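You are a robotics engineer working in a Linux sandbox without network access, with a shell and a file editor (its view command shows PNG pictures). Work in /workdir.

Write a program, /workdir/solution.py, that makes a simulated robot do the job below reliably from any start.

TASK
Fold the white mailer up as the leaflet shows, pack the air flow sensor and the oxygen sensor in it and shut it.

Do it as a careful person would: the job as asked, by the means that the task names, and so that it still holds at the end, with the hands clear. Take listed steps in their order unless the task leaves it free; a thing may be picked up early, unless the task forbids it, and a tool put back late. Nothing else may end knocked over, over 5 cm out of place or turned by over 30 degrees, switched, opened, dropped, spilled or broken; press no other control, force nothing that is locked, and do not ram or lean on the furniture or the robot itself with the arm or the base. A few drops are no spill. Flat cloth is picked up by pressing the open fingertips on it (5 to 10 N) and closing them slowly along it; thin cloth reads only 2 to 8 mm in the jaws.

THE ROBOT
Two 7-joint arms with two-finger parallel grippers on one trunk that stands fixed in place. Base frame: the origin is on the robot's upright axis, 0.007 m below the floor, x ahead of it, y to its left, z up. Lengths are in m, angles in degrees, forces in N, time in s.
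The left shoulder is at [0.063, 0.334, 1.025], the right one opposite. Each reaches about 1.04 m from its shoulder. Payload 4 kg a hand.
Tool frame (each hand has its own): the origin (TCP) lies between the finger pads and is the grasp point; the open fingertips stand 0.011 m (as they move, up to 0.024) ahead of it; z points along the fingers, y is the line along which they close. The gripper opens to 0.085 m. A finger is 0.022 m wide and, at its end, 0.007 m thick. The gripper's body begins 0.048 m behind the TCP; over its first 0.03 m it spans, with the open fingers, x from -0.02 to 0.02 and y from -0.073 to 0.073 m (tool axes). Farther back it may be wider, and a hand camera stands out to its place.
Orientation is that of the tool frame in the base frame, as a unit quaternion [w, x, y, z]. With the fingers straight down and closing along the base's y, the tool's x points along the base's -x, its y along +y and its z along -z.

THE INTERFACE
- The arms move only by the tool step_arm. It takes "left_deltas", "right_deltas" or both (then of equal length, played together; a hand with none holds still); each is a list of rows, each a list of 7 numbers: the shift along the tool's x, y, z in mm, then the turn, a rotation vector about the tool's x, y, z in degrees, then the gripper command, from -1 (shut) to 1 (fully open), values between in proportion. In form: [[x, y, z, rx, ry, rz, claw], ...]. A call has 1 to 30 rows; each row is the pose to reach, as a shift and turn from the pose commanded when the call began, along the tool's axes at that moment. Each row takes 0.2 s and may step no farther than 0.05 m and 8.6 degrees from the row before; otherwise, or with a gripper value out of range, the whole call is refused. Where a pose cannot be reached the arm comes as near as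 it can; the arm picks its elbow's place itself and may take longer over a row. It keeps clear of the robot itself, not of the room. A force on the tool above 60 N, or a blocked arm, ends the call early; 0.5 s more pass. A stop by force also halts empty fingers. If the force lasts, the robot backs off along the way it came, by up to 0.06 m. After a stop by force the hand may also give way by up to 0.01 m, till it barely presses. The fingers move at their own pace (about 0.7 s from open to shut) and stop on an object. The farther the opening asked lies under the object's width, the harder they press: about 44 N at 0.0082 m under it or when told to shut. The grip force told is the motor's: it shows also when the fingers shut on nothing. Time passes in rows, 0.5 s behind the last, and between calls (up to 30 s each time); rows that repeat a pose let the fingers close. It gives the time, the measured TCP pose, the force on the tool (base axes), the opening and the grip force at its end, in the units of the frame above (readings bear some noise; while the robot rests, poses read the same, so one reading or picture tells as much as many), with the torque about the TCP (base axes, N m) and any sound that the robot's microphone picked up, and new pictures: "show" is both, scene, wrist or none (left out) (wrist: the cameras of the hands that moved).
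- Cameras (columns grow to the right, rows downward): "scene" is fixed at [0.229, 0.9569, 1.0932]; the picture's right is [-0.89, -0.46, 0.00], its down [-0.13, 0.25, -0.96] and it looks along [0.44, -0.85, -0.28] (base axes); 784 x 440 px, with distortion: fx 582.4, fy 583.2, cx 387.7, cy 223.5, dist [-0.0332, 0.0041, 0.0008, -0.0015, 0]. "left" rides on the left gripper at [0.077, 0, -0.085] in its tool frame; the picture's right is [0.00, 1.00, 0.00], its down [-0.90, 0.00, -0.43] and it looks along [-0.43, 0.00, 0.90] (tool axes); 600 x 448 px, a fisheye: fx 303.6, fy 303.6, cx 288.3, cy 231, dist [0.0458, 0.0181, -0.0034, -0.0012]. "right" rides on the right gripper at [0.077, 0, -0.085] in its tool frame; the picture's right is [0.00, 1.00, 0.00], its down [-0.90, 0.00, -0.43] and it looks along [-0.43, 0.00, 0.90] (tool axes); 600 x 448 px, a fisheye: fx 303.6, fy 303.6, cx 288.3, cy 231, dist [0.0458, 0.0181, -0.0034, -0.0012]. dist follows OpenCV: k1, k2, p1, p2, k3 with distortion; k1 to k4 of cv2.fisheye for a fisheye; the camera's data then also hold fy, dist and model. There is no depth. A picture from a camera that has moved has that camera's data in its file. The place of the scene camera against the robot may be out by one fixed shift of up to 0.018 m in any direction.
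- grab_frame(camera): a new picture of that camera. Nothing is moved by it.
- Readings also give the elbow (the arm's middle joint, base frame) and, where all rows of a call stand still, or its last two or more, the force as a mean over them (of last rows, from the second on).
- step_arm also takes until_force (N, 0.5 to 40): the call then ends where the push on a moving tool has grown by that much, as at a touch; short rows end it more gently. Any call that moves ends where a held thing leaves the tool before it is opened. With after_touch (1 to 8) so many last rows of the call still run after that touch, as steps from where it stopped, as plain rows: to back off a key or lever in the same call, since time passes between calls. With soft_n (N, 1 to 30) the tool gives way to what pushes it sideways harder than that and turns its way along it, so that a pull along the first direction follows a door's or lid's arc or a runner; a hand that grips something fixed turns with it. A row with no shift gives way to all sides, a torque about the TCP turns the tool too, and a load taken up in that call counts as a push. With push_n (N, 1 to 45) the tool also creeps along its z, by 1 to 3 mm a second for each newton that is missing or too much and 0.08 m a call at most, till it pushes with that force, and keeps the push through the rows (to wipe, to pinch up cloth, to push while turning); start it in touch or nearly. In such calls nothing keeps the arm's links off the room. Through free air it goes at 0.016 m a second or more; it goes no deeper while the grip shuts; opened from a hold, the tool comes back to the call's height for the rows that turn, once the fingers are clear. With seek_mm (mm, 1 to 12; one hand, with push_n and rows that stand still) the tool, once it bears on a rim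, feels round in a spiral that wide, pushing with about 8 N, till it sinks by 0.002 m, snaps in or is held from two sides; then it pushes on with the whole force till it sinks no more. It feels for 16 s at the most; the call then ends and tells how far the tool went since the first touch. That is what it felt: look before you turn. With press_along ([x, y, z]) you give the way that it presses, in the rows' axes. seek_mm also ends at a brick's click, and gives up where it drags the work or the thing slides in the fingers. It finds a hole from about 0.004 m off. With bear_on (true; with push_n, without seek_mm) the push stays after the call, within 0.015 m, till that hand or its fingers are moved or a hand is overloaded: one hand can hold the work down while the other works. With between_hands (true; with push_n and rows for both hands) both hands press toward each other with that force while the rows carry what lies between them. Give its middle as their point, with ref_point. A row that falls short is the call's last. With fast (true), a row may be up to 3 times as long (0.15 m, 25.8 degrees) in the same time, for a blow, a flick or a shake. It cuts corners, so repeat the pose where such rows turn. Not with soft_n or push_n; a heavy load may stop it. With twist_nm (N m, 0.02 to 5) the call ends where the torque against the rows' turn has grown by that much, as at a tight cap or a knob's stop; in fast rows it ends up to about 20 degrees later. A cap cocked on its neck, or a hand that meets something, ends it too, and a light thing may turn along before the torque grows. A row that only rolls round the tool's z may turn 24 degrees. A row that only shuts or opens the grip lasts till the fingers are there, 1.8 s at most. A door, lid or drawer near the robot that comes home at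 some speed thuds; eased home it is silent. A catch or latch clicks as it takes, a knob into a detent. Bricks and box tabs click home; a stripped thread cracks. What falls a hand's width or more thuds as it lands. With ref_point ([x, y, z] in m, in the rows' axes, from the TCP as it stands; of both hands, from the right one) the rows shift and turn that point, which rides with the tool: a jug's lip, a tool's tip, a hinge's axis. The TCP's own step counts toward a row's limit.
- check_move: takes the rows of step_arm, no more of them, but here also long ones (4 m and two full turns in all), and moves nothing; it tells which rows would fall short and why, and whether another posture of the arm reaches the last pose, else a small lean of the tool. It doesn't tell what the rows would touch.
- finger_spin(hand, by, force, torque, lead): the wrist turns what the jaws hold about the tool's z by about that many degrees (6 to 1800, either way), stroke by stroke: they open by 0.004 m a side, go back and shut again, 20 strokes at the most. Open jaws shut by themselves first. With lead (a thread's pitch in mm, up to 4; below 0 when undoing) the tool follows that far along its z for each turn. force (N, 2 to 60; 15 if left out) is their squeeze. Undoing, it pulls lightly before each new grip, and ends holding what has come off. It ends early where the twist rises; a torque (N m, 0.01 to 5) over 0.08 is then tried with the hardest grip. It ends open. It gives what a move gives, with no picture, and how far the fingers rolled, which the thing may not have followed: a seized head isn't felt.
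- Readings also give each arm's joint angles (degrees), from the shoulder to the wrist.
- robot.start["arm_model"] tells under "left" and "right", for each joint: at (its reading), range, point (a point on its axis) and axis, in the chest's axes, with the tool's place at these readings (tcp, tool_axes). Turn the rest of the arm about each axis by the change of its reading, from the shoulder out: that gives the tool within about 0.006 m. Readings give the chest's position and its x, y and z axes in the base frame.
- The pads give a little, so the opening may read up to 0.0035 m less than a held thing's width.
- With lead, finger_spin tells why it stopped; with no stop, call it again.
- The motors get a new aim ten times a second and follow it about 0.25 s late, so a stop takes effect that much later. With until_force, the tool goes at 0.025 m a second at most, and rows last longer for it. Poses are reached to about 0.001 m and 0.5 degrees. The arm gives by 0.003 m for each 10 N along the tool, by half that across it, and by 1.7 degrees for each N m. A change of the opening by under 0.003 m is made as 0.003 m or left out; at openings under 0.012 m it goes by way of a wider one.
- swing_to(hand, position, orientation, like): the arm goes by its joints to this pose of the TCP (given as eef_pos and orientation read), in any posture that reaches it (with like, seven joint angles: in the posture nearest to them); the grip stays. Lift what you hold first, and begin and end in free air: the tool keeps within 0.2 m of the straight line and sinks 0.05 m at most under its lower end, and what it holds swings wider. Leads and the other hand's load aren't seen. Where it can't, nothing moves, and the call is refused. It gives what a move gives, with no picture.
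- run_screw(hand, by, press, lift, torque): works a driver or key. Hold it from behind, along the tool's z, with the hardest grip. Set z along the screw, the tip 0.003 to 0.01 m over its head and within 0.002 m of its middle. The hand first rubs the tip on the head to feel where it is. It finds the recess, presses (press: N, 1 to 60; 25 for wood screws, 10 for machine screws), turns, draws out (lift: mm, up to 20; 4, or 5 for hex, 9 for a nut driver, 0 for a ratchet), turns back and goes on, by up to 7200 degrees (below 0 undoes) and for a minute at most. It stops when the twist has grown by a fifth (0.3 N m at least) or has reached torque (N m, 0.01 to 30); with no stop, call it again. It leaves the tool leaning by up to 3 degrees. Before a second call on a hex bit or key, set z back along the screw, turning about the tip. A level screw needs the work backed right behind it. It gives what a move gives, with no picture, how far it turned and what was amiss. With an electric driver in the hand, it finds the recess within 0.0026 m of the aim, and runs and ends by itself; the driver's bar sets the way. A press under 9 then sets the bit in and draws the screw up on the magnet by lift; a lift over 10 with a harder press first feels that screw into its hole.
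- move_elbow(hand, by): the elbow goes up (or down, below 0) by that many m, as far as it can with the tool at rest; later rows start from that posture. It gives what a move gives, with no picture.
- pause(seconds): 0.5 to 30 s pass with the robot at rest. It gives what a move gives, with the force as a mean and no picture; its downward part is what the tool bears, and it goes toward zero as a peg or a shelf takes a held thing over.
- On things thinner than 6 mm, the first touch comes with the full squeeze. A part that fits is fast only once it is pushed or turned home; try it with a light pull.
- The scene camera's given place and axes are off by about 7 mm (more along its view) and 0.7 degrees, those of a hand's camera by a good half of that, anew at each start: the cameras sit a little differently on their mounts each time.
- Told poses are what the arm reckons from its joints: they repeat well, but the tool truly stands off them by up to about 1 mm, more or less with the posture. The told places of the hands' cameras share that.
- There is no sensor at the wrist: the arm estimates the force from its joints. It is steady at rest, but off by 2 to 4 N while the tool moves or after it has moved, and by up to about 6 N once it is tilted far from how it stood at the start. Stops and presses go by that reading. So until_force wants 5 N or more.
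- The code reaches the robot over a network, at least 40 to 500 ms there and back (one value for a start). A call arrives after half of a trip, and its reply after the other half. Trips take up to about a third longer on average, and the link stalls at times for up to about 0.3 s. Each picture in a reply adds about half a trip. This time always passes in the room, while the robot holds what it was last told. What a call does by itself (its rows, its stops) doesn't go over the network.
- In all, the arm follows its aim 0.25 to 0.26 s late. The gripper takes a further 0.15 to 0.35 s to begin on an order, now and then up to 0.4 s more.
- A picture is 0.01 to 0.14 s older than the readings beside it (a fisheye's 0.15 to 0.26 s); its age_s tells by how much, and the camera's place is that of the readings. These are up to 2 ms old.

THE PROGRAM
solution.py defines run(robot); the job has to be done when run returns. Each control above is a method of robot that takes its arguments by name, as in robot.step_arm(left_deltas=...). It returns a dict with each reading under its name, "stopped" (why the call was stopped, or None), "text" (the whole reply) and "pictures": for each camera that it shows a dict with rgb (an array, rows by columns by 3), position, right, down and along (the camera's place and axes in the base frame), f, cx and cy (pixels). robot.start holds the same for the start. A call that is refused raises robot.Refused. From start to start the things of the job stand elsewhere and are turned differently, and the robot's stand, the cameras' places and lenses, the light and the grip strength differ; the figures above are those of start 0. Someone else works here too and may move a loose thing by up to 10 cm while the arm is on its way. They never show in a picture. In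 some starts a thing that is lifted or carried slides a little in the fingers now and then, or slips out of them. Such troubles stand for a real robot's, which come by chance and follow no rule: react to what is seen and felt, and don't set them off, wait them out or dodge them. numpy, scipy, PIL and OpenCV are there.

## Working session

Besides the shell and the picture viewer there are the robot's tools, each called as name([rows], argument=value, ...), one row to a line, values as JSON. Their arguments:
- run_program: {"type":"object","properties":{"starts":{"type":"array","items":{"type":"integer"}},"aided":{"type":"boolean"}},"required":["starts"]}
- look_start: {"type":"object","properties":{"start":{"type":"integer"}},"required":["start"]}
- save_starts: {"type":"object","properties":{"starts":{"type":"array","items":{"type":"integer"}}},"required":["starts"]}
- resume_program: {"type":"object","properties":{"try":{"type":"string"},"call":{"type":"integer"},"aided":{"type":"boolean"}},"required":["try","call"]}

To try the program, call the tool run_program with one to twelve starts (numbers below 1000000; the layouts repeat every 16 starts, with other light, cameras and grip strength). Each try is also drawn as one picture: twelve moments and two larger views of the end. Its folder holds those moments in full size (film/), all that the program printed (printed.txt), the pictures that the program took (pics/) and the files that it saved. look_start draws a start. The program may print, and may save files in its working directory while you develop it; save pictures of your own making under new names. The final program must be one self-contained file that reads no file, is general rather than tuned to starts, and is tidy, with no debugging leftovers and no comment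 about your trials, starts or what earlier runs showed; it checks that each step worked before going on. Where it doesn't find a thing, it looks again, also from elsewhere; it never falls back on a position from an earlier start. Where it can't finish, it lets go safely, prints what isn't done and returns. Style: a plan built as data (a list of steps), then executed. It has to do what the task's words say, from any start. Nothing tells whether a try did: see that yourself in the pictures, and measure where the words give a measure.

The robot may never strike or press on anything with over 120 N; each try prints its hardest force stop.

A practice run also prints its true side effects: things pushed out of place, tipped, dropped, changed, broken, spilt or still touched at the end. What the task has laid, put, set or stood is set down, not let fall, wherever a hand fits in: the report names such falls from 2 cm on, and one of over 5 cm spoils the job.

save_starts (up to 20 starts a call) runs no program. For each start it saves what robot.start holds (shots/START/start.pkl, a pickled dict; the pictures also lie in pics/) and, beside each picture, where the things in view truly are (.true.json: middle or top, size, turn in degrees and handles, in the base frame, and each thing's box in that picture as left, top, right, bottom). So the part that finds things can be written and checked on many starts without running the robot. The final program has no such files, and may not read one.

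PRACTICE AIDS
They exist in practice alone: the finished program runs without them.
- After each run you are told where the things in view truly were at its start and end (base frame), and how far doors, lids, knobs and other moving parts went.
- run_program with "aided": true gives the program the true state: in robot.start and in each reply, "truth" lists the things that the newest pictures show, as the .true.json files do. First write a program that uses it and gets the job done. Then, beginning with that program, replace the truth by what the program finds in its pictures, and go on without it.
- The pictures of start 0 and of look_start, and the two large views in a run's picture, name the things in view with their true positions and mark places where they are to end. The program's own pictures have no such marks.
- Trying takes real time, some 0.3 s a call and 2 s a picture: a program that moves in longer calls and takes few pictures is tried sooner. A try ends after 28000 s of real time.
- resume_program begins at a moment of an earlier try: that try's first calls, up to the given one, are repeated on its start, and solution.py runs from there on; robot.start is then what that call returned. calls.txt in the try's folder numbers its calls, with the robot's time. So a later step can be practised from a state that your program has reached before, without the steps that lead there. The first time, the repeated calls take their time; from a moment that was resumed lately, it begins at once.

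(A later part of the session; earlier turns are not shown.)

```bash
cd /workdir && sed -n 780,1250p solution.py
```

```text
        contrast = ndimage.morphological_gradient(tones(view, points)[..., 0], 3)
        busy |= ndimage.binary_erosion(shown, iterations=4, border_value=1) & (contrast > 0.35)
    return 4 * busy.sum()


# ---------------------------------------------------------------- hand paths
# All in the mailer's frame and for the right hand; the left hand runs their mirror images.

TIP = 5.7    # half the thickness of the shut fingers
PAD = 11.0   # half a finger's width


class Station(NamedTuple):
    """A hand's pose and opening, and the force that the card will put on it there."""

    pose: np.ndarray
    opening: float
    load: np.ndarray = np.zeros(3)

    def moved(self, x=0.0, y=0.0, z=0.0):
        return Station(shift(x, y, z) @ self.pose, self.opening)

    def carried(self, motion):
        return Station(motion @ self.pose, self.opening)

    def opened(self, opening):
        return Station(self.pose, opening)

    def loaded(self, load):
        return Station(self.pose, self.opening, np.asarray(load, float))


def spaced(start, end, step):
    return np.linspace(start, end, int(np.ceil(abs(end - start) / step)) + 1)


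def finger(point, lean, spot, camera_side, opening=0.0):
    """A hand that is turned from upright by lean, with a spot of its fingers at a point.

    The spot is given from between the tips, as it lies while the hand is upright.
    """
    return Station(shift(*point) @ lean @ tips_at(-np.asarray(spot, float), upright(camera_side), opening), opening)


def outside(name, angles, x, y):
    """A point on a panel's outer face, and that face's normal."""
    pose = panel_pose(name, angles)
    return apply(pose, (x, y, -CARD)), -pose[:3, 2]


LOOKOUT = finger((215, 0, 175), turn(Y, 55), (0, 0, 0), 180, 85)
LOW_LOOKOUT = finger((170, 0, 45), turn(Y, 76), (0, 0, 0), 180, 85)


def on_floor(x, y, lean=0.0):
    return finger((x, y, CARD), turn(X, -lean), (0, PAD * np.sign(lean), 0), 90 if lean > 0 else -90, 85)


def on_side():
    return finger((190, 0, CARD), turn(Y, 25), (PAD, 0, 0), 180, 60)


def behind_front(angle):
    """The shut fingers lie against the front wall from outside."""
    depth = np.interp(angle, (0, 50), (20, 12)) if angle < 62 else 0.0
    point, normal = outside("front", {"front": angle}, 50, -(HALF_DEPTH + HEIGHT - (0 if depth else 12)))
    wedging = np.interp(angle, (0, 50), (3, 0))
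    return finger(point, turn(X, 28), (0, PAD, depth), 90).loaded(4.5 * normal - wedging * Y)


def front_pinch(angle):
    """The fingers stand astride the front wall."""
    point = apply(panel_pose("front", {"front": angle}), (35, -(HALF_DEPTH + HEIGHT - 27), 0))
    return finger(point, turn(X, 90 - angle), (0, 0, 0), 180)


def behind_lid(angle):
    """The shut fingers reach behind the tuck flap from the side; the angle is that of the back wall."""
    lean = np.interp(angle, (12, 50), (54, 82))
    point, _ = outside("flap", {"back": angle}, 68, 232)
    return finger(point, turn(Z, np.interp(angle, (12, 70), (-12, 0))) @ turn(Y, lean),
                  (-PAD * np.clip((90 - angle) / 10, -1, 1), -TIP, 24), 180)


def behind_ear(wall, wall_angle, angle):
    """The shut fingers lie against an ear from outside, with the hand leaning out to the side."""
    way = 1 if wall == "back" else -1
    name = f"right {wall} ear"
    point, normal = outside(name, {wall: wall_angle, name: angle}, EAR_CREASE + 35, way * 86)
    swing = way * np.interp(angle, (0, 140), (8, -15))
    edge = -way * TIP * np.clip((90 - angle + way * -swing) / 10, -1, 1)
    return finger(point, turn(Z, swing) @ turn(Y, 55), (-PAD, edge, 0), 180).loaded(2 * normal)


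def side_angles(total):
    """How a side's three creases share a bend."""
    over = max(total - 90, min(total * 0.45, 15))
    rim = np.interp(over, (0, 20, 108, 160, 180), (0, 10, 96, 96, 70))
    return {"right outer": total - over, "right rim": rim, "right inner": over - rim}


def behind_side(total):
    """One finger carries a side up and over; the other comes to back the outer wall."""
    lean = np.interp(total, (90, 150, 180, 230, 250, 265, 270), (50, 35, 20, 14, -1, 6, 3))
    reach = np.interp(total, (110, 200, 230, 255), (188, 196, 197, 202))
    point, _ = outside("right inner", side_angles(total), reach, -10)
    gap = np.interp(total, (100, 150, 195), (80, 16, 1))
    opening = min(np.interp(total, (50, 110), (0, 72)), abs(HALF_WIDTH + CARD + gap - point[0]) / cos(lean))
    face = np.interp(total + lean, (170, 190), (TIP + 1, 0))
    return finger(point, turn(Y, lean), (-opening / 2 - face, 0, 0), -90, opening)


def beside_tab(height, opening):
    return finger((EAR_CREASE, -10, height), np.eye(4), (0, 0, 0), -90, opening)


def on_rim(height):
    return finger((EAR_CREASE - 1, -10, height), turn(X, 8), (0, -PAD, 0), -90)


def on_ears(opening, height, y=0.0):
    """The fingers lie across the top edges of a side's two ears, one on each."""
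    return finger((83, y, height), turn(Y, 80) @ turn(X, 6), (PAD, 0, 13), 180, opening)


def side_pinch():
    """The fingers stand astride the middle of a side."""
    return finger((EAR_CREASE, 0, 27), turn(X, 8), (0, 0, 15), -90)


def flap_pinch(angles):
    """The fingers reach in from the side, astride the tuck flap."""
    astride = finger((42, HALF_DEPTH + HEIGHT + LID_LENGTH + 25, 0), turn(Z, 12) @ turn(Y, 90), (0, 0, 0), -90)
    return astride.carried(panel_pose("flap", angles))


def behind_wing(angles, angle):
    """One finger carries a wing round to the front; the other comes to back the lid."""
    point, _ = outside("right wing", angles | {"right wing": angle}, WING_CREASE + 38, 166)
    face = np.interp(angle, (80, 100), (TIP + 1, 0))
    back, _ = outside("lid", angles, 0, 166)
    opening = max(back[1] + np.interp(angle, (110, 150), (5, 0)) - point[1] - face, 0)
    edge = np.interp(angle, (90, 180), (0, 2))
    return finger(point, turn(Y, 82), (0, -opening / 2 - face, edge), 180, opening)


def over_lid(lid, flap):
    """One finger lies on the lid and one on the tuck flap, with the crease between them."""
    angles = {"back": 90, "lid": lid, "flap": flap}
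    crease = HALF_DEPTH + HEIGHT + LID_LENGTH
    on_top, _ = outside("lid", angles, 20, crease - 27)
    on_flap, _ = outside("flap", angles, 20, crease + 27)
    span = on_top - on_flap
    lean = turn(X, heading(span[1:])) @ turn(Y, np.interp(lid, (0, 50), (76, 60)))
    return finger((on_top + on_flap) / 2, lean, (PAD, 0, 0), 180, float(np.linalg.norm(span)))


def on_lid(lid):
    """One finger presses the lid down; the other stands clear of the front wall."""
    point, _ = outside("lid", {"back": 90, "lid": lid}, 20, HALF_DEPTH + HEIGHT + LID_LENGTH - 27)
    opening = np.interp(lid, (67, 76), (40, 62))
    return finger(point, turn(X, np.interp(lid, (67, 84), (28, 0))) @ turn(Y, 60), (PAD, opening / 2, 0), 180, opening)


def on_corner():
    """The fingers press on the outer edge of a rim, clear of the lid."""
    return finger((HALF_WIDTH, 0, HEIGHT + CARD), turn(Y, 20), (4.5 - PAD, 0, 0), 0, 40)


class Grip(NamedTuple):
    """How a sensor is taken, in its own frame, and where it is laid in the mailer."""

    spot: float
    width: float
    camera_side: float
    pitch: float
    berth: np.ndarray
    roll: float = 0.0

    def around(self, sensor):
        """The hand's pose in the room for a sensor at this pose."""
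        attitude = leaning(self.camera_side, (0, self.pitch), (90, self.roll))
        height = 3 + PAD * abs(sin(self.pitch)) + (self.width / 2 + 4) * abs(sin(self.roll))
        return sensor @ tips_at((self.spot, 0, height - SENSOR_MIDDLE), attitude, self.width)


def view_over(pose):
    """Where a hand stands to look at what it is about to grip."""
    return shift(z=30) @ pose @ shift(-35, 0, -70)


# The sensors lie slantwise, since the hand has no room between the front wall and the lid to grip across the box.
GRIPS = {
    "oxygen sensor": Grip(6, 18, 180, -9, shift(-24, 2, CARD + SENSOR_MIDDLE) @ turn(Z, 51)),
    "air flow sensor": Grip(-16, 24, 0, 19, shift(28, 3, CARD + SENSOR_MIDDLE) @ turn(Z, 229)),
}


# ---------------------------------------------------------------- sliding the flat blank
# A fingertip on the bench pushes in a notch of the outline. Points of the plane are complex numbers here.

BALANCE = 50j        # the blank's centre of gravity
GYRATION = 125.0     # how far from it the friction acts
NOTCHES = [(137.4 - 63j, 135, 45), (137.4 + 63j, 225, 45), (104 + 116.5j, 187, 50), (82 + 210j, 215, 35)]
NOTCHES += [(-place.conjugate(), 180 - way, spread) for place, way, spread in NOTCHES]
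CORNERS = np.array([s * x + 1j * y for s in (-1, 1) for x, y in (
    (35, -110), (115, -102), (204, -46), (204, 46), (127, 92), (121, 185), (60, 257))]) - BALANCE


def flat(points):
    return np.asarray(points)[..., :2] @ (1, 1j)


def raised(places, z=0.0):
    return np.stack([np.real(places), np.imag(places), np.full(np.shape(places), z)], -1)


def list_strokes():
    """For each stroke: its notch, the way into that, and the blank's shift and turn at five moments."""
    strokes = []
    for place, way, spread in NOTCHES:
        arm = place - BALANCE
        for push in np.exp(1j * np.radians(way + spread * np.linspace(-1.1, 1.1, 7))):
            spin = (arm.conjugate() * push).imag / GYRATION ** 2 + 1e-9
            for length in (15, 35, 70, 120, 180):
                turned = np.exp(1j * spin * np.linspace(0, length, 5) / abs(push + 1j * spin * arm))
                strokes.append((arm, np.exp(1j * np.radians(way)), push * (turned - 1) / (1j * spin), turned))
    return map(np.array, zip(*strokes))


STROKE_ARM, STROKE_ENTRY, STROKE_SHIFT, STROKE_TURN = list_strokes()


def strokes_left(place, facing, goal, leeway=1.0):
    """About how many strokes part a blank from the goal; 0 once it is near enough."""
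    front = (place + facing * (50 - 110j - BALANCE) - flat(apply(goal, (50, -110, 0)))) / flat(goal[:, 0])
    errors = np.abs([front.real, front.imag, np.angle(facing / flat(goal[:, 0]), deg=True)])
    over = [np.maximum(e - leeway * allowed, 0) / stride for e, allowed, stride in zip(errors, (40, 13, 8), (70, 70, 25))]
    return np.linalg.norm(over, axis=0) + np.any(over, axis=0)


def plan_stroke(pose, goal, bench, sensors, shoulders):
    """The first stroke of the best series, as the fingertip's track and the blank's new pose; None if it is there."""
    place, facing = np.array([flat(apply(pose, raised(BALANCE)))]), np.array([flat(pose[:, 0])])
    if not strokes_left(place, facing, goal).any():
        return None
    spent, first, best = np.zeros(1), None, (np.inf, None)
    for _ in range(9):
        places = place[:, None, None] + facing[:, None, None] * STROKE_SHIFT
        facings = facing[:, None, None] * STROKE_TURN
        tips = places + facings * STROKE_ARM[:, None]
        corners = places[..., 1:, None] + facings[..., 1:, None] * CORNERS
        shoulder = np.where(tips.imag.mean(-1, keepdims=True) > 0, *shoulders)
        faults = [90 - bench.depth(raised(places[..., 1:])), 22 - bench.room(raised(corners)).min(-1),
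                  60 - bench.room(raised(tips)), 25 - bench.depth(raised(tips)), np.abs(tips - shoulder) - 735]
        for sensor in map(flat, sensors):
            faults += [85 - np.abs(corners - sensor).min(-1), 90 - np.abs(tips - sensor)]
        cost = (spent[:, None] + 1 + sum(np.maximum(fault, 0).max(-1) for fault in faults) / 8).ravel()
        if first is None:
            tracks = np.c_[tips[0, :, 0] - 13 * facing * STROKE_ENTRY, tips[0]]
            ends = np.c_[places[0, :, -1] - facings[0, :, -1] * BALANCE, facings[0, :, -1]]
        first = np.arange(len(cost)) if first is None else np.repeat(first, len(STROKE_ARM))
        place, facing = places[..., -1].ravel(), facings[..., -1].ravel()
        left = strokes_left(place, facing, goal, 0.5)
        best = min(best, ((cost + 2 * left).min(), first[(cost + 2 * left).argmin()]))
        order = np.argsort(cost + left)[:1500]
        cells = np.round(np.c_[place.real, place.imag, np.angle(facing) * 150][order] / 15)
        keep = order[np.sort(np.unique(cells, axis=0, return_index=True)[1])[:60]]
        place, facing, spent, first = place[keep], facing[keep], cost[keep], first[keep]
        if best[0] <= spent.min() + 1:
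            break
    origin, facing = ends[best[1]]
    return tracks[best[1]], shift(*raised(origin, pose[2, 3])) @ turn(Z, np.angle(facing, deg=True))


def parking_place(sensor, pose, goal, bench, others, shoulder):
    """The nearest place where a sensor is in easy reach and clear of the blank's way and of the hands at work."""
    points = np.vstack([sensor, lattice(bench.xs[::3], bench.ys[::3], sensor[2]).reshape(-1, 3)])
    places = flat(points)
    x, y, _ = apply(inv(goal), points).T
    way = np.linspace(*(flat(apply(p, raised(BALANCE))) for p in (pose, goal)), 8)
    blank = flat(apply(pose, raised(np.r_[CORNERS, CORNERS / 2] + BALANCE)))
    faults = [75 - bench.depth(points), 70 - bench.room(points), np.abs(places - shoulder) - 640,
              np.interp(y, (130, 230), (385, 300)) - np.abs(x), 105 - np.abs(places[:, None] - blank).min(1),
              (300 - np.abs(places[:, None] - way).min(1)) / 4]
    faults += [150 - np.abs(places - flat(other)) for other in others]
    moved = np.abs(places - places[0])
    return points[np.argmin(10 * sum(np.maximum(fault, 0) for fault in faults) + moved + 100 * (moved > 0))]


# ---------------------------------------------------------------- keeping track

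class Eyes:
    """Takes pictures with the hands' cameras and keeps what they have shown."""

    def __init__(self, arms):
        self.arms = arms
        self.mounts = {hand: np.eye(4) for hand in HANDS}
        self.overview = []    # the views of the bench as it was found
        self.views = []       # those of the last look
        self.bench = None
        self.mailer = None
        self.sensors = {}
        self.unsure = {}      # creases that were worked on since the last look, with the angles seen then
        self.locked = {"floor"}

    def snap(self, hands=HANDS):
        self.arms.rest(0.5)
        balls = np.vstack([self.arms.balls(hand) for hand in HANDS])
        return [View(hand, self.arms.robot.grab_frame(camera=hand)["pictures"][hand], self.mounts[hand], balls)
                for hand in hands]

    def discover(self, views):
        """Finds the flat blank and the bench's edge anywhere within the arms' reach."""
        for height in (740, 770, 710):
            self.bench = Bench(shift(z=height))
            self.mailer = search_pose(views, Mailer(shift(620, 0, height)), self.bench, (220, 500), 180)
            if self.calibrate(views, 20, 20) and self.bench.find_edge(views, self.mailer):
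                return True
        return False

    def calibrate(self, views, doubt, height_doubt=0.05):
        """Learns how the cameras sit from several views of the flat blank."""
        told = [view.pose for view in views]
        slack = {"x": doubt, "y": doubt, "z": height_doubt, "yaw": doubt / 3, "left": 3, "right": 3}
        mailer, (sought, found) = fit_mailer(views, self.mailer, self.bench, slack, (14, 10, 7, 4, 2, 2))
        good = found.sum() > max(0.75 * sought.sum(), 200)
        for view, pose in zip(views, told):
            view.pose = view.pose if good else pose
        self.mounts |= {view.hand: self.mounts[view.hand] @ inv(pose) @ view.pose for view, pose in zip(views, told)}
        if good:
            self.mailer = mailer
            self.bench.edge[2, 3] = mailer.pose[2, 3] - CARD
        return good

    def expect(self, angles):
        """Notes creases that are about to change; the next look searches for them."""
        angles = {name: angle for name, angle in angles.items() if name not in self.locked}
        self.unsure |= {name: self.mailer.angles[name] for name in angles if name not in self.unsure}
        self.mailer = self.mailer.bent(angles)

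    def lock(self, names):
        """Notes creases that are held square from now on."""
        self.mailer = self.mailer.bent(dict.fromkeys(names, 90.0))
        self.locked |= set(names)
        self.unsure = {}

    def measure(self, views, guess, span, creases):
        """The mailer within so many mm of a guess, with these creases sought anew, and how well it fits the views."""
        free = [] if guess.is_flat else [name for name in PANELS if name not in self.locked]
        slack = {"x": 8, "y": 8, "yaw": 4} | dict.fromkeys(free, 3)
        trial = search_pose(views, guess, self.bench, (span, span), 0.4 * span) if span else guess
        trial, _ = fit_mailer(views, trial, self.bench, slack, (9, 6, 3))
        for name in creases:
            trial = search_angle(views, trial, self.bench, name, guess.angles) if name in free else trial
        trial, (sought, found) = fit_mailer(views, trial, self.bench, slack, (5, 3, 2, 2))
        return trial, found.sum() / (sought.sum() + 10) - span / 2000

    def look(self, hands=HANDS):
        """Measures the mailer's pose and creases anew, and searches farther afield if it is not as expected."""
        self.views = self.snap(hands)
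        best, quality, unchanged = None, 0.0, self.mailer.bent(self.unsure)
        for search in ((self.mailer, 0, self.unsure), (self.mailer, 45, self.unsure), (self.mailer, 150, self.unsure),
                       (unchanged, 150, self.unsure), (unchanged, 200, PANELS)):
            best, quality = max((best, quality), self.measure(self.views, *search), key=lambda pair: pair[1])
            if quality > 0.75:
                break
        if quality < 0.5:
            raise Trouble("the mailer does not look as it should")
        self.mailer, self.unsure = best, {}

    def glance(self):
        """The creases as the hands see them while at work; they are too near to measure the pose by."""
        seen, quality = self.measure(self.snap(), self.mailer, 0, self.unsure)
        distance, angle = apart(seen.pose, self.mailer.pose)
        if quality < 0.3 or distance > 9 or angle > 5:
            raise Trouble("the mailer has shifted in the fingers")
        return seen.angles


# ---------------------------------------------------------------- the job

EASY_POSTURE = (0, 20, 0, 80, 0, 70, 40)
VIEWPOINTS = [(580, 450, 1090, 0), (640, 330, 1100, 5), (580, 270, 1040, 35), (480, 360, 1080, 25), (680, 200, 1060, 15)]
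ELBOW = 130    # its height over the shoulder between the folds
ARM = 722      # from the shoulder to the wrist, at the most
WRIST = 310    # from the wrist to the TCP
OTHER = {"left": "right", "right": "left"}


def demand(holds, complaint):
    if not holds:
        raise Trouble(complaint)


class Job:
    def __init__(self, robot):
        self.arms = Arms(robot)
        self.eyes = Eyes(self.arms)
        self.trail = {}    # for each hand at work, the way it came
        self.site = None   # where the folding is done
        self.press = 1.0   # the share of the usual force with which a hand holds the card down
        self.packed = 0    # the clutter in the box from the sensors packed so far

    # ---- moving round the mailer

    def angle(self, name):
        return self.eyes.mailer.angles[name]

    def place(self, hand, station, origin=None):
        """A station as (pose in the room, opening), aimed beyond by as much as the arm will give."""
        origin = self.eyes.mailer.pose if origin is None else origin
        pose = origin @ (station.pose if hand == "right" else mirrored(station.pose))
        load = origin[:3, :3] @ (station.load * (SIDE[hand], 1, 1))
        return shift(*-self.arms.give(hand, load)) @ pose, station.opening

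    def aloft(self, hand, ahead, aside, height, lean):
        """High over the hand's own half of the bench, with its camera toward the middle."""
        return self.place(hand, finger((aside, ahead, height), turn(Y, lean), (0, 0, 0), 180), turn(Z, -90))

    def standby(self, hand):
        return self.aloft(hand, *VIEWPOINTS[2]) if self.site is None else self.place(hand, LOOKOUT, self.site)

    def reach(self, hand, path, then=()):
        """Goes through free air along poses in the room."""
        self.trail[hand] = self.trail.pop(hand, []) + path
        self.arms.travel({hand: path}, then)

    def stroke(self, hand, path, speed=80, spin=30, **options):
        """Goes slowly along poses in the room. Returns why it was stopped, or None."""
        self.trail[hand] = self.trail.pop(hand, []) + path
        return self.arms.move(hand, *path, speed=speed, spin=spin, **options)

    def enter(self, hand, stations, then=()):
        self.reach(hand, [self.place(hand, s) for s in stations], [self.place(hand, s) for s in then])

    def work(self, hand, stations):
        """Runs a hand along stations in touch with the card."""
        if any(self.arms.force(holder)[2] < 13 for holder in self.arms.bearing):
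            self.press = 0.8
            raise Trouble("the fingers of the holding hand gave way")
        stopped = self.stroke(hand, [self.place(hand, s) for s in stations])
        demand(not stopped, stopped)

    def leave(self, hand, stations=()):
        self.reach(hand, [self.place(hand, s) for s in stations] + [self.standby(hand)])
        del self.trail[hand]
        if self.site is not None:
            self.arms.set_elbow(hand, ELBOW)

    def rise(self, hand, height):
        """Lifts a hand straight up; from there it need not go back the way it came."""
        self.trail[hand] = []
        self.reach(hand, [(shift(z=height) @ self.arms.aim[hand], self.arms.jaws[hand])])

    def back_out(self):
        """Takes the hands back the way they came, which also sets down and lets go of what they hold."""
        for hand in reversed(list(self.trail)):
            self.arms.ease(hand)
            trail = self.trail.pop(hand)
            nearest = np.argmin([np.dot(apart(self.arms.aim[hand], pose), (1, 2)) for pose, _ in trail])
            self.arms.move(hand, *trail[nearest::-1], speed=100, spin=35)
            self.leave(hand)

    def recover(self):
        """After trouble: draws the hands back, looks afresh, and puts the mailer back if it has been shifted."""
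        self.back_out()
        if self.eyes.sensors or self.site is not None:
            self.eyes.look()
        if self.site is not None and self.angle("front") > 65 and self.angle("lid") < 25:
            distance, angle = apart(self.site, self.eyes.mailer.pose)
```

```bash
cd /workdir && sed -n 1250,1771p solution.py
```

```text
            distance, angle = apart(self.site, self.eyes.mailer.pose)
            if distance > 25 or angle > 7:
                self.unpinch_front("left", self.drag_to_site())
                self.eyes.look()

    def hold(self, hand, station, way_in, force):
        """Sets the fingers down on the card and keeps pressing."""
        self.enter(hand, [station.moved(*by) for by in way_in] + [station.moved(z=7)])
        self.stroke(hand, [self.place(hand, station.moved(z=-12))], until_force=6)
        error = self.arms.pose(hand)[2, 3] - self.place(hand, station)[0][2, 3]
        demand(abs(error) < 9, "the holding hand did not land on the card")
        self.arms.bear(hand, force * self.press)

    def let_up(self, hand):
        self.arms.ease(hand)
        self.reach(hand, self.trail.pop(hand)[-3::-1])
        self.leave(hand)

    def pinch(self, hand, station, thickness):
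        self.work(hand, [station.opened(self.arms.jaws[hand]), station.opened(0)])
        demand(thickness - 2 < self.arms.opening(hand) < thickness + 2.5, "the fingers did not get hold of the card")

    def pinch_front(self, hand):
        grip = front_pinch(self.angle("front"))
        way_in = [grip.opened(26).moved(*by) for by in ((60, -50, 100), (0, -14, 45))]
        self.enter(hand, way_in, [grip])
        self.pinch(hand, grip, 2 * CARD)
        return grip

    def unpinch_front(self, hand, grip):
        self.work(hand, [grip, grip.opened(26)])
        self.leave(hand, [grip.opened(26).moved(*by) for by in ((0, -10, 45), (60, -50, 100))])

    def drag_to_site(self):
        """Draws the mailer by its front wall with the left hand, which keeps hold of it."""
        grip = self.pinch_front("left")
        stopped = self.stroke("left", [self.place("left", grip, self.site)], speed=50, spin=15)
        self.eyes.mailer = Mailer(self.site, self.eyes.mailer.angles)
        demand(not stopped, stopped)
        self.trail["left"] = [self.place("left", grip.opened(26).moved(*by)) for by in ((60, -50, 100), (0, -10, 45), (0, 0, 0))]
        return grip

    def bend(self, hand, behind, start, end, clear, way_in, way_out, via=()):
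        """Carries a panel from start to end, waits there while the crease sets, and eases it back."""
        path = [behind(angle) for angle in spaced(start, end, 9)]
        if way_in:
            self.enter(hand, [*via, *(path[0].moved(*by) for by in way_in)], path)
        self.work(hand, path)
        self.arms.rest(7)
        self.work(hand, [behind(angle).loaded((0, 0, 0)) for angle in spaced(end, clear, 14)])
        self.leave(hand, [*(behind(clear).moved(*by) for by in way_out), *via])

    # ---- getting ready

    def unwind(self):
        """Brings both arms into a posture that leaves their joints room for the work."""
        for hand in sorted(HANDS, key=lambda hand: SIDE[hand] * self.arms.pose(hand)[1, 3]):
            self.arms.swing(hand, self.aloft(hand, *VIEWPOINTS[0])[0], EASY_POSTURE)

    def look_round(self, viewpoint):
        self.arms.travel({hand: [self.aloft(hand, *viewpoint)] * 2 for hand in HANDS})
        self.eyes.overview += self.eyes.snap()

    def find_mailer(self):
        self.eyes.overview = []
        for count, viewpoint in enumerate(VIEWPOINTS, 1):
            self.look_round(viewpoint)
            if count >= 3 and self.eyes.discover(self.eyes.overview):
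                return
        raise Trouble("the flat mailer is not seen")

    def feel_height(self):
        """Touches the blank's middle, since the cameras tell its height only roughly."""
        eyes = self.eyes
        point = apply(eyes.mailer.pose, (0, 30, CARD))
        hand = "left" if point[1] > 0 else "right"
        touch = self.poke(hand, point)
        self.reach(hand, [(shift(z=up) @ touch, 0) for up in (70, 22)])
        demand(self.stroke(hand, [(shift(z=-25) @ touch, 0)], until_force=5), "the blank is not felt")
        eyes.mailer = Mailer(shift(z=self.arms.pose(hand)[2, 3] - touch[2, 3] + 0.5) @ eyes.mailer.pose)
        self.let_up(hand)
        demand(eyes.calibrate(eyes.overview, 10) and eyes.bench.find_edge(eyes.overview, eyes.mailer),
               "the blank is not felt where it is seen")

    def find_contents(self):
        eyes = self.eyes
        for viewpoint in VIEWPOINTS[::-1]:
            eyes.sensors = find_sensors(GRIPS, eyes.overview, eyes.mailer, eyes.bench)
            if len(eyes.sensors) == len(GRIPS):
                eyes.bench.chart(eyes.overview, eyes.mailer, eyes.sensors.values())
                eyes.look()
                return
            self.look_round(viewpoint)
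        raise Trouble("the two sensors are not both seen")

    def at_edge(self):
        """The pose in which the blank's front wall overhangs the bench."""
        return self.eyes.bench.edge @ shift(75, 0, CARD) @ turn(Z, -90)

    def stretch(self, hand, point):
        """Toward which heading, and how far, the hand has to lean to reach a point."""
        home = (self.arms.shoulder(hand) - point)[:2]
        return heading(home), np.degrees(np.arcsin(np.clip((np.linalg.norm(home) - 700) / 334, 0, 0.7)))

    def poke(self, hand, point):
        """The pose that sets the shut fingertips on a point."""
        toward, lean = self.stretch(hand, point)
        return tips_at(point, leaning(toward - SIDE[hand] * 90, (toward, lean + 2)))

    def hand_for(self, name):
        return "left" if self.eyes.sensors[name][1, 3] > 0 else "right"

    def spot_sensor(self, name, hand):
        """Looks for a sensor from where the hand is, and from above if it is not seen from there."""
        for viewpoint in (None, *VIEWPOINTS):
            if viewpoint:
                self.trail.pop(hand, None)
                self.arms.travel({hand: [self.aloft(hand, *viewpoint)]})
            found = find_sensors(self.eyes.sensors, self.eyes.snap([hand]), self.eyes.mailer, self.eyes.bench)
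            if name in found:
                self.eyes.sensors[name] = found[name]
                return found[name]
        raise Trouble(f"the {name} is not seen")

    def is_handy(self, hand, pose, spare=0):
        """Whether the arm reaches a grip and the view over it, short of the wrist's end stop."""
        homes = [self.arms.shoulder(hand) - apply(p, (0, 0, -WRIST)) for p in (pose, view_over(pose))]
        return all(np.linalg.norm(home) < ARM - spare and cos(heading(pose[:, 0]) - heading(home)) < cos(28 + spare / 4)
                   for home in homes)

    def leaning_grips(self, name, hand, sensor):
        """Grips that lean more and more toward the shoulder, with the camera outward where that will do."""
        toward = heading(self.arms.shoulder(hand) - sensor[:3, 3]) - heading(sensor[:, 0])
        sides = sorted((0, 180), key=lambda side: -cos(SIDE[hand] * 100 - heading(sensor[:, 0]) - side))
        return [GRIPS[name]._replace(camera_side=side, pitch=max(lean, 12) * cos(toward), roll=lean * sin(toward))
                for lean in range(0, 50, 3) for side in sides]

    def pick(self, name, hand, grips_for):
        """Takes hold of a sensor once a look from just above bears out its place. Returns the grip."""
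        for _ in range(5):
            sensor = self.eyes.sensors[name]
            grip = next((grip for grip in grips_for(sensor) if self.is_handy(hand, grip.around(sensor))), None)
            demand(grip, f"the {name} lies out of reach")
            self.trail.pop(hand, None)
            self.reach(hand, [(view_over(grip.around(sensor)), 85)], [grip.around(sensor)])
            distance, angle = apart(sensor, self.spot_sensor(name, hand))
            if distance < 15 and angle < 15 and hand in self.trail:
                break
        else:
            raise Trouble(f"the {name} is not seen twice in one place")
        pose = grip.around(self.eyes.sensors[name])
        wide = shift(z=17 * abs(sin(grip.roll))) @ pose
        self.reach(hand, [(wide @ shift(z=-32), grip.width + 32)] * 2)
        stopped = self.stroke(hand, [(wide, grip.width + 32)], until_force=8)
        demand(not stopped or apart(wide, self.arms.pose(hand))[0] < 5, f"the fingers landed on the {name}")
        self.stroke(hand, [(wide, grip.width + 32), (wide, grip.width + 8), (pose, grip.width + 8), (pose, 0)])
        demand(abs(self.arms.opening(hand) - grip.width) < 6, f"the fingers missed the {name}")
        return grip

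    def carry(self, name, hand, grip, goal):
        """Carries a sensor just above the bench to stand over the goal, turning it the way that suits the wrist."""
        start = self.eyes.sensors[name]
        ways = []
        for extra in (0, 360, -360):
            swing = wrap(heading(goal[:, 0]) - heading(start[:, 0])) + extra
            ways.append([grip._replace(roll=grip.roll * (1 - s)).around(
                shift(*(goal - start)[:3, 3] * s + 14 * Z) @ start @ turn(Z, swing * s))
                for s in np.linspace(0, 1, int(abs(swing) / 15) + 3)])
        way = max(ways, key=lambda w: min(self.arms.chain[hand].margin(w, self.arms.joints(hand)), 8) - len(w) / 20)
        self.convey(name, hand, way, speed=130, spin=42)

    def convey(self, name, hand, poses, **options):
        """Moves a held sensor along poses. If it slips out, the hand rises clear of it."""
        stopped = self.stroke(hand, [(pose, 0) for pose in poses], escapes=0, **options)
        if self.arms.opening(hand) < 8 or "left the" in str(stopped):
            self.eyes.sensors[name][:2, 3] = self.arms.pose(hand)[:2, 3]
            self.rise(hand, 80)
            raise Trouble(f"the {name} slipped out of the fingers")
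        demand(not stopped or "until_force" in options, stopped)

    def park(self, name):
        """Moves a sensor that lies in the way of the folding, or badly for packing."""
        hand, sensors = self.hand_for(name), self.eyes.sensors
        others = [pose[:3, 3] for other, pose in sensors.items() if other != name]
        spot = parking_place(sensors[name][:3, 3], self.eyes.mailer.pose, self.at_edge(), self.eyes.bench, others,
                             flat(self.arms.shoulder(hand)))
        if np.linalg.norm(spot - sensors[name][:3, 3]) < 20 and self.is_handy(hand, GRIPS[name].around(sensors[name]), 20):
            return
        grip = self.pick(name, hand, partial(self.leaning_grips, name, hand))
        level = grip._replace(roll=0)
        goals = [shift(*spot) @ turn(Z, heading(sensors[name][:, 0]) + by) for by in sorted(range(-180, 180, 10), key=abs)]
        goal = max(goals, key=lambda pose: all(self.is_handy(hand, g.around(pose), 40) for g in (level, GRIPS[name])))
        self.carry(name, hand, grip, goal)
        self.set_down(hand, level.around(goal), grip.width + 25)
        sensors[name] = goal
        self.leave(hand)

    def set_down(self, hand, pose, opening):
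        self.trail[hand] = []
        down = shift(z=0.5) @ pose
        self.arms.move(hand, (down, 0), (down, 0), speed=40)
        self.arms.move(hand, (down, 0), (down, opening), (down, opening))
        self.reach(hand, [(pose @ shift(z=-30), opening), (shift(z=65) @ pose @ shift(z=-30), opening)])

    def slide_to_edge(self):
        """Pushes the blank, stroke by stroke, till its front wall overhangs the bench."""
        shoulders = [flat(self.arms.shoulder(hand)) for hand in HANDS]
        for _ in range(16):
            self.eyes.look()
            sensors = [pose[:3, 3] for pose in self.eyes.sensors.values()]
            stroke = plan_stroke(self.eyes.mailer.pose, self.at_edge(), self.eyes.bench, sensors, shoulders)
            if stroke is None:
                return
            track, outcome = stroke
            hand = "left" if track[1:].imag.mean() > 0 else "right"
            path = [self.poke(hand, point) for point in raised(track, self.eyes.bench.height - 0.5)]
            self.reach(hand, [(shift(z=up) @ path[0], 0) for up in (70, 12)], path)
            self.stroke(hand, [(shift(z=-10) @ path[0], 0)], until_force=5)
            sunk = self.arms.pose(hand)[2, 3] - path[0][2, 3]
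            if sunk < 6:
                self.stroke(hand, [(shift(z=sunk - 4) @ pose, 0) for pose in path[:1] + path + path[-1:]])
                self.eyes.mailer = Mailer(outcome)
            self.rise(hand, 70)
            self.leave(hand)
        raise Trouble("the blank does not come to lie at the bench's edge")

    def sight_in(self):
        """Views the blank from several sides, so that the cameras measure well during the folding."""
        views = self.eyes.snap()
        self.site = self.eyes.mailer.pose
        for station in (finger((150, 60, 150), turn(Y, 12), (0, 0, 0), -110, 85),
                        finger((150, -10, 190), turn(Y, 12), (0, 0, 0), 100, 85), LOOKOUT):
            self.arms.travel({hand: [self.place(hand, station)] for hand in HANDS})
            views += self.eyes.snap()
        for hand in HANDS:
            self.arms.set_elbow(hand, ELBOW)
        demand(self.eyes.calibrate(views, 5), "the views of the blank do not agree")

    # ---- folding

    def fold_front(self):
        begun = self.angle("front")
        if begun < 72:
            self.hold("left", on_floor(28, 15, 8), [(0, 0, 110)], 38)
            self.eyes.expect({"front": 79})
            self.arms.set_elbow("right", -60)
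            self.bend("right", behind_front, max(begun - 12, 0), 136, 55, [(0, -21, 50), (0, -21, 0)], [(0, -15, 40)],
                      [finger((90, -100, 100), np.eye(4), (0, 0, 0), 90)])
            self.let_up("left")
            self.eyes.look()
        demand(self.angle("front") > 65, "the front wall does not stay up")

    def choose_site(self):
        """Straight ahead, with the floor's front left corner well on the bench, since the tilted blank rests on it."""
        bench = self.eyes.bench
        ahead = bench.edge[0, 3]
        skew = min(heading(bench.edge[:, 0]), 0) if ahead > 470 else 0    # keeps a far lid within the right arm's reach
        site = shift(min(555, ahead + 140), 0, bench.height + CARD) @ turn(Z, skew - 90)
        return shift(max(20 - bench.depth(apply(site, (-HALF_WIDTH, -HALF_DEPTH, 0))), 0)) @ site

    def raise_back(self):
        """Tilts the blank by its front wall to get a finger under the lid, and lifts that."""
        if self.angle("back") > 30:
            return
        self.site = self.choose_site()
        self.drag_to_site()
        self.eyes.look(["right"])
        grip = Station(mirrored(inv(self.eyes.mailer.pose) @ self.arms.aim["left"]), 0)
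        self.work("left", [grip.carried(shift(z=8) @ turn(Y, 15, (121, 0, 0)))])
        self.enter("right", [behind_lid(10).moved(*by) for by in ((50, 0, 60), (50, 0, 0))], map(behind_lid, (10, 85)))
        self.work("right", [behind_lid(10)])
        self.unpinch_front("left", grip.carried(turn(X, 13, (0, -HALF_DEPTH, 0))))    # as the blank now leans on the hand
        self.hold("left", on_floor(0, -12), [(0, 0, 110)], 38)
        self.eyes.expect({"back": 48})
        self.bend("right", behind_lid, 10, 85, 32, [], [(110, 0, 0)])
        self.let_up("left")
        self.eyes.look()
        demand(self.angle("back") > 30, "the lid does not stay up")

    def fold_back(self):
        begun = self.angle("back")
        if begun < 72:
            self.hold("left", on_side(), [(30, 0, 70)], 33)
            self.eyes.expect({"back": 78})
            self.bend("right", behind_lid, begun - 10, 141, 60, [(110, 0, 0)], [(110, 0, 0)])
            self.let_up("left")
            self.eyes.look()
        demand(self.angle("back") > 65, "the back wall does not stay up")

    def fold_ears(self, hand):
        self.hold(OTHER[hand], on_side(), [(30, 0, 70)], 33)
        self.square_ears(hand)
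        self.let_up(OTHER[hand])
        self.eyes.look()

    def square_ears(self, hand):
        """Bends a side's two ears in till they rest about square; one that stands out would jam the side wall."""
        for wall in ("back", "front"):
            name = f"{hand} {wall} ear"
            for end in (154, 162):
                begun = self.angle(name)
                if begun > 83:
                    break
                self.eyes.expect({wall: self.angle(wall) - 3, name: 87})
                self.bend(hand, partial(behind_ear, wall, self.angle(wall)), begun - 20, end, 50,
                          [(60, 0, 50), (30, 0, 0)], [(50, 0, 30)])
                self.eyes.look([hand])
            demand(self.angle(name) > 79, f"the {name} does not stay in")

    def square_walls(self):
        """Draws the front and back wall upright by the left ears and pinches the right ears to keep them so."""
        grip = side_pinch()
        aim, height = np.array([88.0, 88.0]), 53.0
        for _ in range(5):
            front, back = aim - (self.angle("front"), self.angle("back"))
            path = [on_ears(78 - (front + back) * s, height - (front + back) / 7 * s, (front - back) / 2 * s)
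                    for s in np.linspace(0, 1, 6)]
            self.enter("right", [grip.opened(40).moved(*by) for by in ((90, -20, 110), (0, 0, 70))], [grip])
            self.enter("left", [on_ears(78, 100).moved(60), on_ears(78, 85)])
            unloaded = self.arms.force("left")[2]
            self.work("left", path + path[-1:])
            if front + back < 30:
                height -= np.clip((12 + unloaded - self.arms.force("left")[2]) / 2.5, 0, 3)
            self.pinch("right", grip, 2 * CARD)
            self.leave("left", [path[-1].moved(z=35), path[-1].moved(60, 0, 50)])
            self.eyes.mailer = self.eyes.mailer.bent({"right front ear": 90, "right back ear": 90})
            self.eyes.expect({"front": 88, "back": 88})
            self.eyes.look()
            error = np.array([self.angle("front"), self.angle("back")]) - 88
            if np.abs(error).max() < 3:
                return Station(inv(self.eyes.mailer.pose) @ self.arms.aim["right"], 0)
            aim -= np.clip(error, -2, 2)
            self.eyes.expect({"front": 78, "back": 78})
            self.back_out()
            self.eyes.look()
        raise Trouble("the front and back wall do not come upright")

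    def roll_side(self, hand):
        """Lifts the box to get under a side, rolls that over the ears and locks it."""
        holder, clicks = OTHER[hand], self.arms.clicks
        if "front" in self.eyes.locked:
            grip = side_pinch()
            self.enter(holder, [grip.opened(34).moved(*by) for by in ((90, -20, 110), (0, 0, 70))], [grip])
            self.pinch(holder, grip, 6 * CARD)
        else:
            grip = self.square_walls()
        self.square_ears(hand)
        self.work(holder, [grip.carried(shift(z=14) @ turn(Y, 10, (100, 0, 0)))])
        path = [behind_side(total) for total in (*range(20, 251, 10), 255, 260, 265)] + [behind_side(270).opened(0)]
        self.enter(hand, [path[0].moved(*by) for by in ((50, 0, 70), (45, 0, 0))], path)
        self.work(hand, path[:1])
        self.work(holder, [grip])
        self.eyes.expect({f"{hand} outer": 35, f"{hand} rim": 8, f"{hand} inner": 7})
        self.work(hand, path[1:4])
        seen = self.eyes.glance()
        demand(seen[f"{hand} outer"] > 22, f"the {hand} side does not come up")
        demand(min(seen["front"], seen["back"]) > 82, "the ears slipped in the fingers")
        self.eyes.expect({"front": 80, "back": 80, f"{hand} outer": 50, f"{hand} rim": 58, f"{hand} inner": 50})
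        for stations in (path[4:], path[-5:], path[-5:]):
            for station in stations:    # one by one, since the fingers lag behind the arm
                self.work(hand, [station])
            self.arms.rest(1)
            if self.arms.opening(hand) < 8 * CARD:
                break
        demand(4 * CARD < self.arms.opening(hand) < 10 * CARD, f"the {hand} side does not close over its ears")
        self.seat_tab(hand, clicks)
        self.work(holder, [grip.opened(34)])
        self.leave(holder, [grip.opened(34).moved(*by) for by in ((0, 0, 70), (90, -20, 110))])
        self.eyes.lock(["front", "back"] + [f"{hand} {part}" for part in ("front ear", "back ear", "outer", "rim", "inner")])
        self.eyes.look()

    def seat_tab(self, hand, clicks):
        """Strokes the inner wall down so that its tab finds the slot, and presses on the rim till it clicks."""
        way_up = [beside_tab(8, 26), beside_tab(73, 26), on_rim(72).opened(26), on_rim(72)]
        for _ in range(3):
            for height, opening in ((8, 13), (14, 13), (14, 9.3), (4, 9.3), (8, 26)):
                self.work(hand, [beside_tab(height, opening)])
            self.work(hand, way_up)
            self.work(hand, [on_rim(height) for height in (72, 62, 58)])
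            for height in (47, 40):
                self.work(hand, [on_rim(height + 3), on_rim(height), on_rim(height)])
                if self.arms.clicks > clicks:
                    self.leave(hand, [on_rim(100), on_rim(130).moved(90, -20)])
                    return
            self.work(hand, way_up[::-1])
        raise Trouble(f"the {hand} tab does not click into its slot")

    def fold_flap(self):
        begun = self.angle("flap")
        if begun < 45:
            grip = self.pinch_front("left")
            path = [flap_pinch(self.eyes.mailer.angles | {"flap": angle}) for angle in spaced(begun, 105, 7)]
            eased = [flap_pinch(self.eyes.mailer.angles | {"flap": angle}) for angle in spaced(105, 58, 7)]
            self.enter("right", [path[0].opened(30).moved(110), path[0].opened(30).moved(50)], path)
            self.eyes.expect({"flap": 58})
            self.pinch("right", path[0], 2 * CARD)
            self.work("right", path)
            self.arms.rest(4)
            self.work("right", eased + [eased[-1].opened(30)])
            self.leave("right", [eased[-1].opened(30).moved(120)])
            self.unpinch_front("left", grip)
            self.eyes.look()
        demand(self.angle("flap") > 35, "the tuck flap does not stay bent")

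    def fold_wing(self, hand):
        name, end = f"{hand} wing", 155
        for _ in range(2):
            begun = self.angle(name)
            if begun > 87:
                return
            grip = self.pinch_front(OTHER[hand])
            self.eyes.expect({name: 94})
            self.bend(hand, partial(behind_wing, self.eyes.mailer.angles), begun - 20, end, 75, [(70, 0, 0)], [(80, 0, 0)])
            self.unpinch_front(OTHER[hand], grip)
            self.eyes.look()
            end += 10
        demand(self.angle(name) > 85, f"the {name} does not stay in")

    def shut_lid(self):
        if self.angle("lid") < 84:
            self.lower_lid()
        for hand in HANDS:
            self.enter(hand, [LOW_LOOKOUT])
        self.eyes.look()
        self.back_out()
        if self.angle("lid") < 84:
            self.eyes.expect({"flap": 70})
            raise Trouble("the lid is not shut")

    def lower_lid(self):
        """Brings the lid down with its flap held bent, so that this goes in behind the front wall."""
        lid, flap = self.angle("lid") - 6, self.angle("flap") - 12
        self.hold("left", on_corner(), [(130, 0, 60), (25, 0, 25)], 25)
        path = [over_lid(lid, flap)] + [over_lid(max(lid, a), max(flap, b)) for a, b in (
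            (3, 70), (10, 90), (25, 108), (40, 118), (54, 120), (61, 120), (67, 113))]
        self.enter("right", [path[0].moved(*by) for by in ((170, 15, 15), (70, 15, 15))], path)
        self.eyes.mailer = self.eyes.mailer.bent({"flap": 88})
        self.eyes.expect({"lid": 92})
        self.work("right", path[:-2])
        self.work("right", path[-2:] + [on_lid(angle) for angle in (72, 78, 84, 88, 92, 96)])
        self.arms.rest(3)
        self.leave("right", [on_lid(90).moved(20, 0, 50)])
        self.let_up("left")

    # ---- packing

    def pack(self, name):
        def has_arrived():
            return clutter(self.eyes.views, self.eyes.mailer) > self.packed + 700

        if not has_arrived():
            if not self.is_handy(self.hand_for(name), GRIPS[name].around(self.eyes.sensors[name])):
                self.park(name)
            self.lay_in(name)
            self.eyes.look()
        demand(has_arrived(), f"the {name} is not seen in the box")
        self.packed = clutter(self.eyes.views, self.eyes.mailer)
        del self.eyes.sensors[name]

    def lay_in(self, name):
        hand = self.hand_for(name)
        grip = self.pick(name, hand, lambda sensor: [GRIPS[name]])
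        box = self.eyes.mailer.pose
        self.carry(name, hand, grip, box @ shift(SIDE[hand] * 240, 0, -2 * CARD) @ grip.berth)

        def over_berth(x, y, z):
            return grip.around(box @ shift(x, y, z) @ grip.berth)

        self.convey(name, hand, [over_berth(SIDE[hand] * 240, -5, 72), over_berth(0, -5, 72), over_berth(0, 0, 66)])
        self.convey(name, hand, [over_berth(0, 0, 4)], until_force=6)
        demand(apart(over_berth(0, 0, 4), self.arms.pose(hand))[0] < 12, f"the {name} does not go into the box")
        self.set_down(hand, over_berth(0, 0, 0), grip.width + 8)
        self.reach(hand, [(box @ shift(SIDE[hand] * 130, -20, 30) @ inv(box) @ self.arms.aim[hand], grip.width + 8)])
        self.leave(hand)


PLAN = [
    ("bring the arms into working posture", Job.unwind),
    ("find the mailer", Job.find_mailer),
    ("feel how high it lies", Job.feel_height),
    ("find the sensors", Job.find_contents),
    ("move the oxygen sensor out of the way", Job.park, "oxygen sensor"),
    ("move the air flow sensor out of the way", Job.park, "air flow sensor"),
    ("slide the blank to the bench's edge", Job.slide_to_edge),
    ("sight the cameras in", Job.sight_in),
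    ("fold the front wall", Job.fold_front),
    ("raise the lid off the bench", Job.raise_back),
    ("fold the back wall", Job.fold_back),
    ("fold the right ears in", Job.fold_ears, "right"),
    ("fold the left ears in", Job.fold_ears, "left"),
    ("roll the left side over its ears", Job.roll_side, "left"),
    ("roll the right side over its ears", Job.roll_side, "right"),
    ("pack the oxygen sensor", Job.pack, "oxygen sensor"),
    ("pack the air flow sensor", Job.pack, "air flow sensor"),
    ("bend the tuck flap", Job.fold_flap),
    ("fold the right wing in", Job.fold_wing, "right"),
    ("fold the left wing in", Job.fold_wing, "left"),
    ("shut the lid", Job.shut_lid),
]


def attempt(job, what, action, args=()):
    """Runs a step; after trouble, draws the hands back, looks afresh and tries again."""
    for count in range(4):
        try:
            if count:
                job.recover()
            action(job, *args)
            return True
        except (Trouble, job.arms.robot.Refused) as trouble:
            print(f"Trouble in the step '{what}': {trouble}")
    return False


def run(robot):
    job = Job(robot)
    for number, (what, action, *args) in enumerate(PLAN):
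        if not attempt(job, what, action, args):
            attempt(job, "let go and draw the hands back", Job.back_out)
            print("Not done: " + "; ".join(step[0] for step in PLAN[number:]))
            return
    print("The mailer is folded, packed and shut.")
```

```bash
cd /workdir && ls runs/062_start3012 runs/062_start3012/film; ls runs/062_start3012/pics | grep png | tr '\n' ' '; echo; sed -n 1,190p runs/062_start3012/calls.txt | cut -c1-110 | sed -n 75,190p; cat tmp/x_peek.py
```

```text
runs/062_start3012:
calls.txt
film
film.png
pics
printed.txt
solution.py

runs/062_start3012/film:
00_0s.png
01_43s.png
02_75s.png
03_116s.png
04_157s.png
05_197s.png
06_254s.png
07_317s.png
08_401s.png
09_549s.png
10_684s.png
11_805s.png
000_left.png 000_right.png 000_scene.png 007_left.png 008_right.png 012_left.png 013_right.png 016_left.png 017_right.png 025_left.png 026_right.png 029_left.png 043_right.png 056_left.png 057_right.png 066_left.png 067_right.png 069_left.png 070_right.png 074_left.png 075_right.png 078_left.png 079_right.png 083_left.png 084_right.png 106_left.png 107_right.png 113_right.png 135_left.png 136_right.png 138_left.png 139_right.png 144_right.png 165_left.png 166_right.png 184_left.png 185_right.png 197_right.png 205_right.png 211_left.png 212_right.png 225_left.png 232_left.png 240_left.png 241_right.png 249_left.png 250_right.png 257_left.png 258_right.png 298_left.png 299_right.png 309_left.png 310_right.png 350_left.png 351_right.png 354_left.png 368_left.png 369_right.png 372_right.png 386_left.png 387_right.png 402_left.png 403_right.png 415_left.png 416_right.png 427_left.png 428_right.png 445_left.png 446_right.png 
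75 137.8 s pause
76 140.4 s move_elbow
77 145.0 s step_arm
78 149.2 s step_arm
79 156.7 s pause
80 158.7 s step_arm
81 163.0 s step_arm
82 165.4 s move_elbow
83 167.0 s step_arm
84 168.2 s step_arm
85 171.7 s step_arm
86 172.8 s pause
87 172.8 s grab_frame
88 172.9 s grab_frame
89 176.5 s step_arm
90 178.9 s step_arm
91 179.9 s step_arm
92 180.9 s pause
93 181.0 s grab_frame
94 183.0 s step_arm
95 185.3 s step_arm
96 186.7 s step_arm
97 188.7 s step_arm
98 192.2 s step_arm
99 196.7 s step_arm
100 198.1 s step_arm
101 199.0 s step_arm
102 200.6 s pause
103 205.7 s step_arm
104 213.3 s pause
105 216.8 s step_arm
106 219.7 s step_arm
107 222.1 s step_arm
108 223.2 s step_arm
109 226.4 s step_arm
110 227.5 s pause
111 227.6 s grab_frame
112 227.7 s grab_frame
113 229.2 s pause
114 229.3 s grab_frame
115 229.4 s grab_frame
116 232.2 s step_arm
117 234.7 s step_arm
118 235.7 s step_arm
119 236.8 s pause
120 236.8 s grab_frame
121 238.2 s step_arm
122 240.7 s step_arm
123 242.8 s step_arm
124 244.8 s step_arm
125 248.7 s step_arm
126 252.5 s step_arm
127 253.8 s step_arm
128 254.8 s step_arm
129 256.4 s pause
130 261.5 s step_arm
131 269.1 s pause
132 272.2 s step_arm
133 274.9 s step_arm
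134 276.5 s step_arm
135 277.8 s step_arm
136 281.2 s step_arm
137 282.2 s pause
138 282.3 s grab_frame
139 282.4 s grab_frame
140 284.7 s step_arm
141 286.0 s step_arm
142 286.9 s step_arm
143 288.5 s pause
144 291.3 s step_arm
145 298.6 s step_arm
146 299.8 s step_arm
147 307.4 s pause
148 311.8 s step_arm
149 314.2 s step_arm
150 315.5 s step_arm
151 316.7 s step_arm
152 318.1 s step_arm
153 319.2 s pause
154 319.3 s grab_frame
155 319.4 s grab_frame
156 321.6 s step_arm
157 323.0 s step_arm
158 323.9 s step_arm
159 325.5 s pause
160 327.1 s step_arm
161 332.1 s step_arm
162 339.6 s pause
163 342.0 s step_arm
164 344.3 s step_arm
165 345.4 s pause
166 345.4 s grab_frame
167 348.1 s step_arm
168 353.1 s step_arm
169 360.7 s pause
170 363.8 s step_arm
171 365.4 s step_arm
172 366.4 s pause
173 366.5 s grab_frame
174 368.1 s step_arm
175 368.9 s step_arm
176 369.8 s step_arm
177 371.7 s step_arm
178 372.8 s pause
179 372.9 s grab_frame
180 373.0 s grab_frame
181 375.7 s step_arm
182 377.0 s step_arm
183 378.8 s step_arm
184 380.4 s pause
185 382.1 s step_arm
186 387.1 s step_arm
187 394.7 s pause
188 397.1 s step_arm
189 399.5 s step_arm
190 400.6 s pause
def run(robot):
    a = Arms(robot); T = {}
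    for c in ('scene', 'left', 'right'):
        T.update(tr(robot.grab_frame(camera=c)))
    r = {'truth': list(T.values())}
    log(state(r)); 
    for n in ('white mailer', 'white mailer tuck flap', 'white mailer right lid wing', 'white mailer left lid wing', 'white mailer lid','white mailer right inner wall','white mailer left inner wall'):
        if n in T: log(n, T[n]['centre'], T[n].get('pivot'))
    for h in HANDS: log(h, apply(a.pose(h), (0, 0, tip_reach(a.opening(h)))), a.pose(h)[:3, 2] * 100, a.opening(h), a.force(h))
```

```bash
cd /workdir && python3 - <<'E'
from PIL import Image,ImageDraw
d='runs/062_start3012/'
fs=['pics/106_left.png','pics/113_right.png','film/05_197s.png','pics/135_left.png','pics/136_right.png','pics/144_right.png','film/06_254s.png','pics/165_left.png','pics/166_right.png']
W,H=600,420
im=Image.new('RGB',(W*3,H*3))
for k,f in enumerate(fs):
    i=Image.open(d+f).convert('RGB'); print(f,i.size)
    i.thumbnail((W,H))
    ImageDraw.Draw(i).text((3,3),f,fill=(255,255,0))
    im.paste(i,(k%3*W,k//3*H))
im.save('tmp/l3012.png')
E
```

```text
pics/106_left.png (600, 448)
pics/113_right.png (600, 448)
film/05_197s.png (640, 400)
pics/135_left.png (600, 448)
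pics/136_right.png (600, 448)
pics/144_right.png (600, 448)
film/06_254s.png (640, 400)
pics/165_left.png (600, 448)
pics/166_right.png (600, 448)
```

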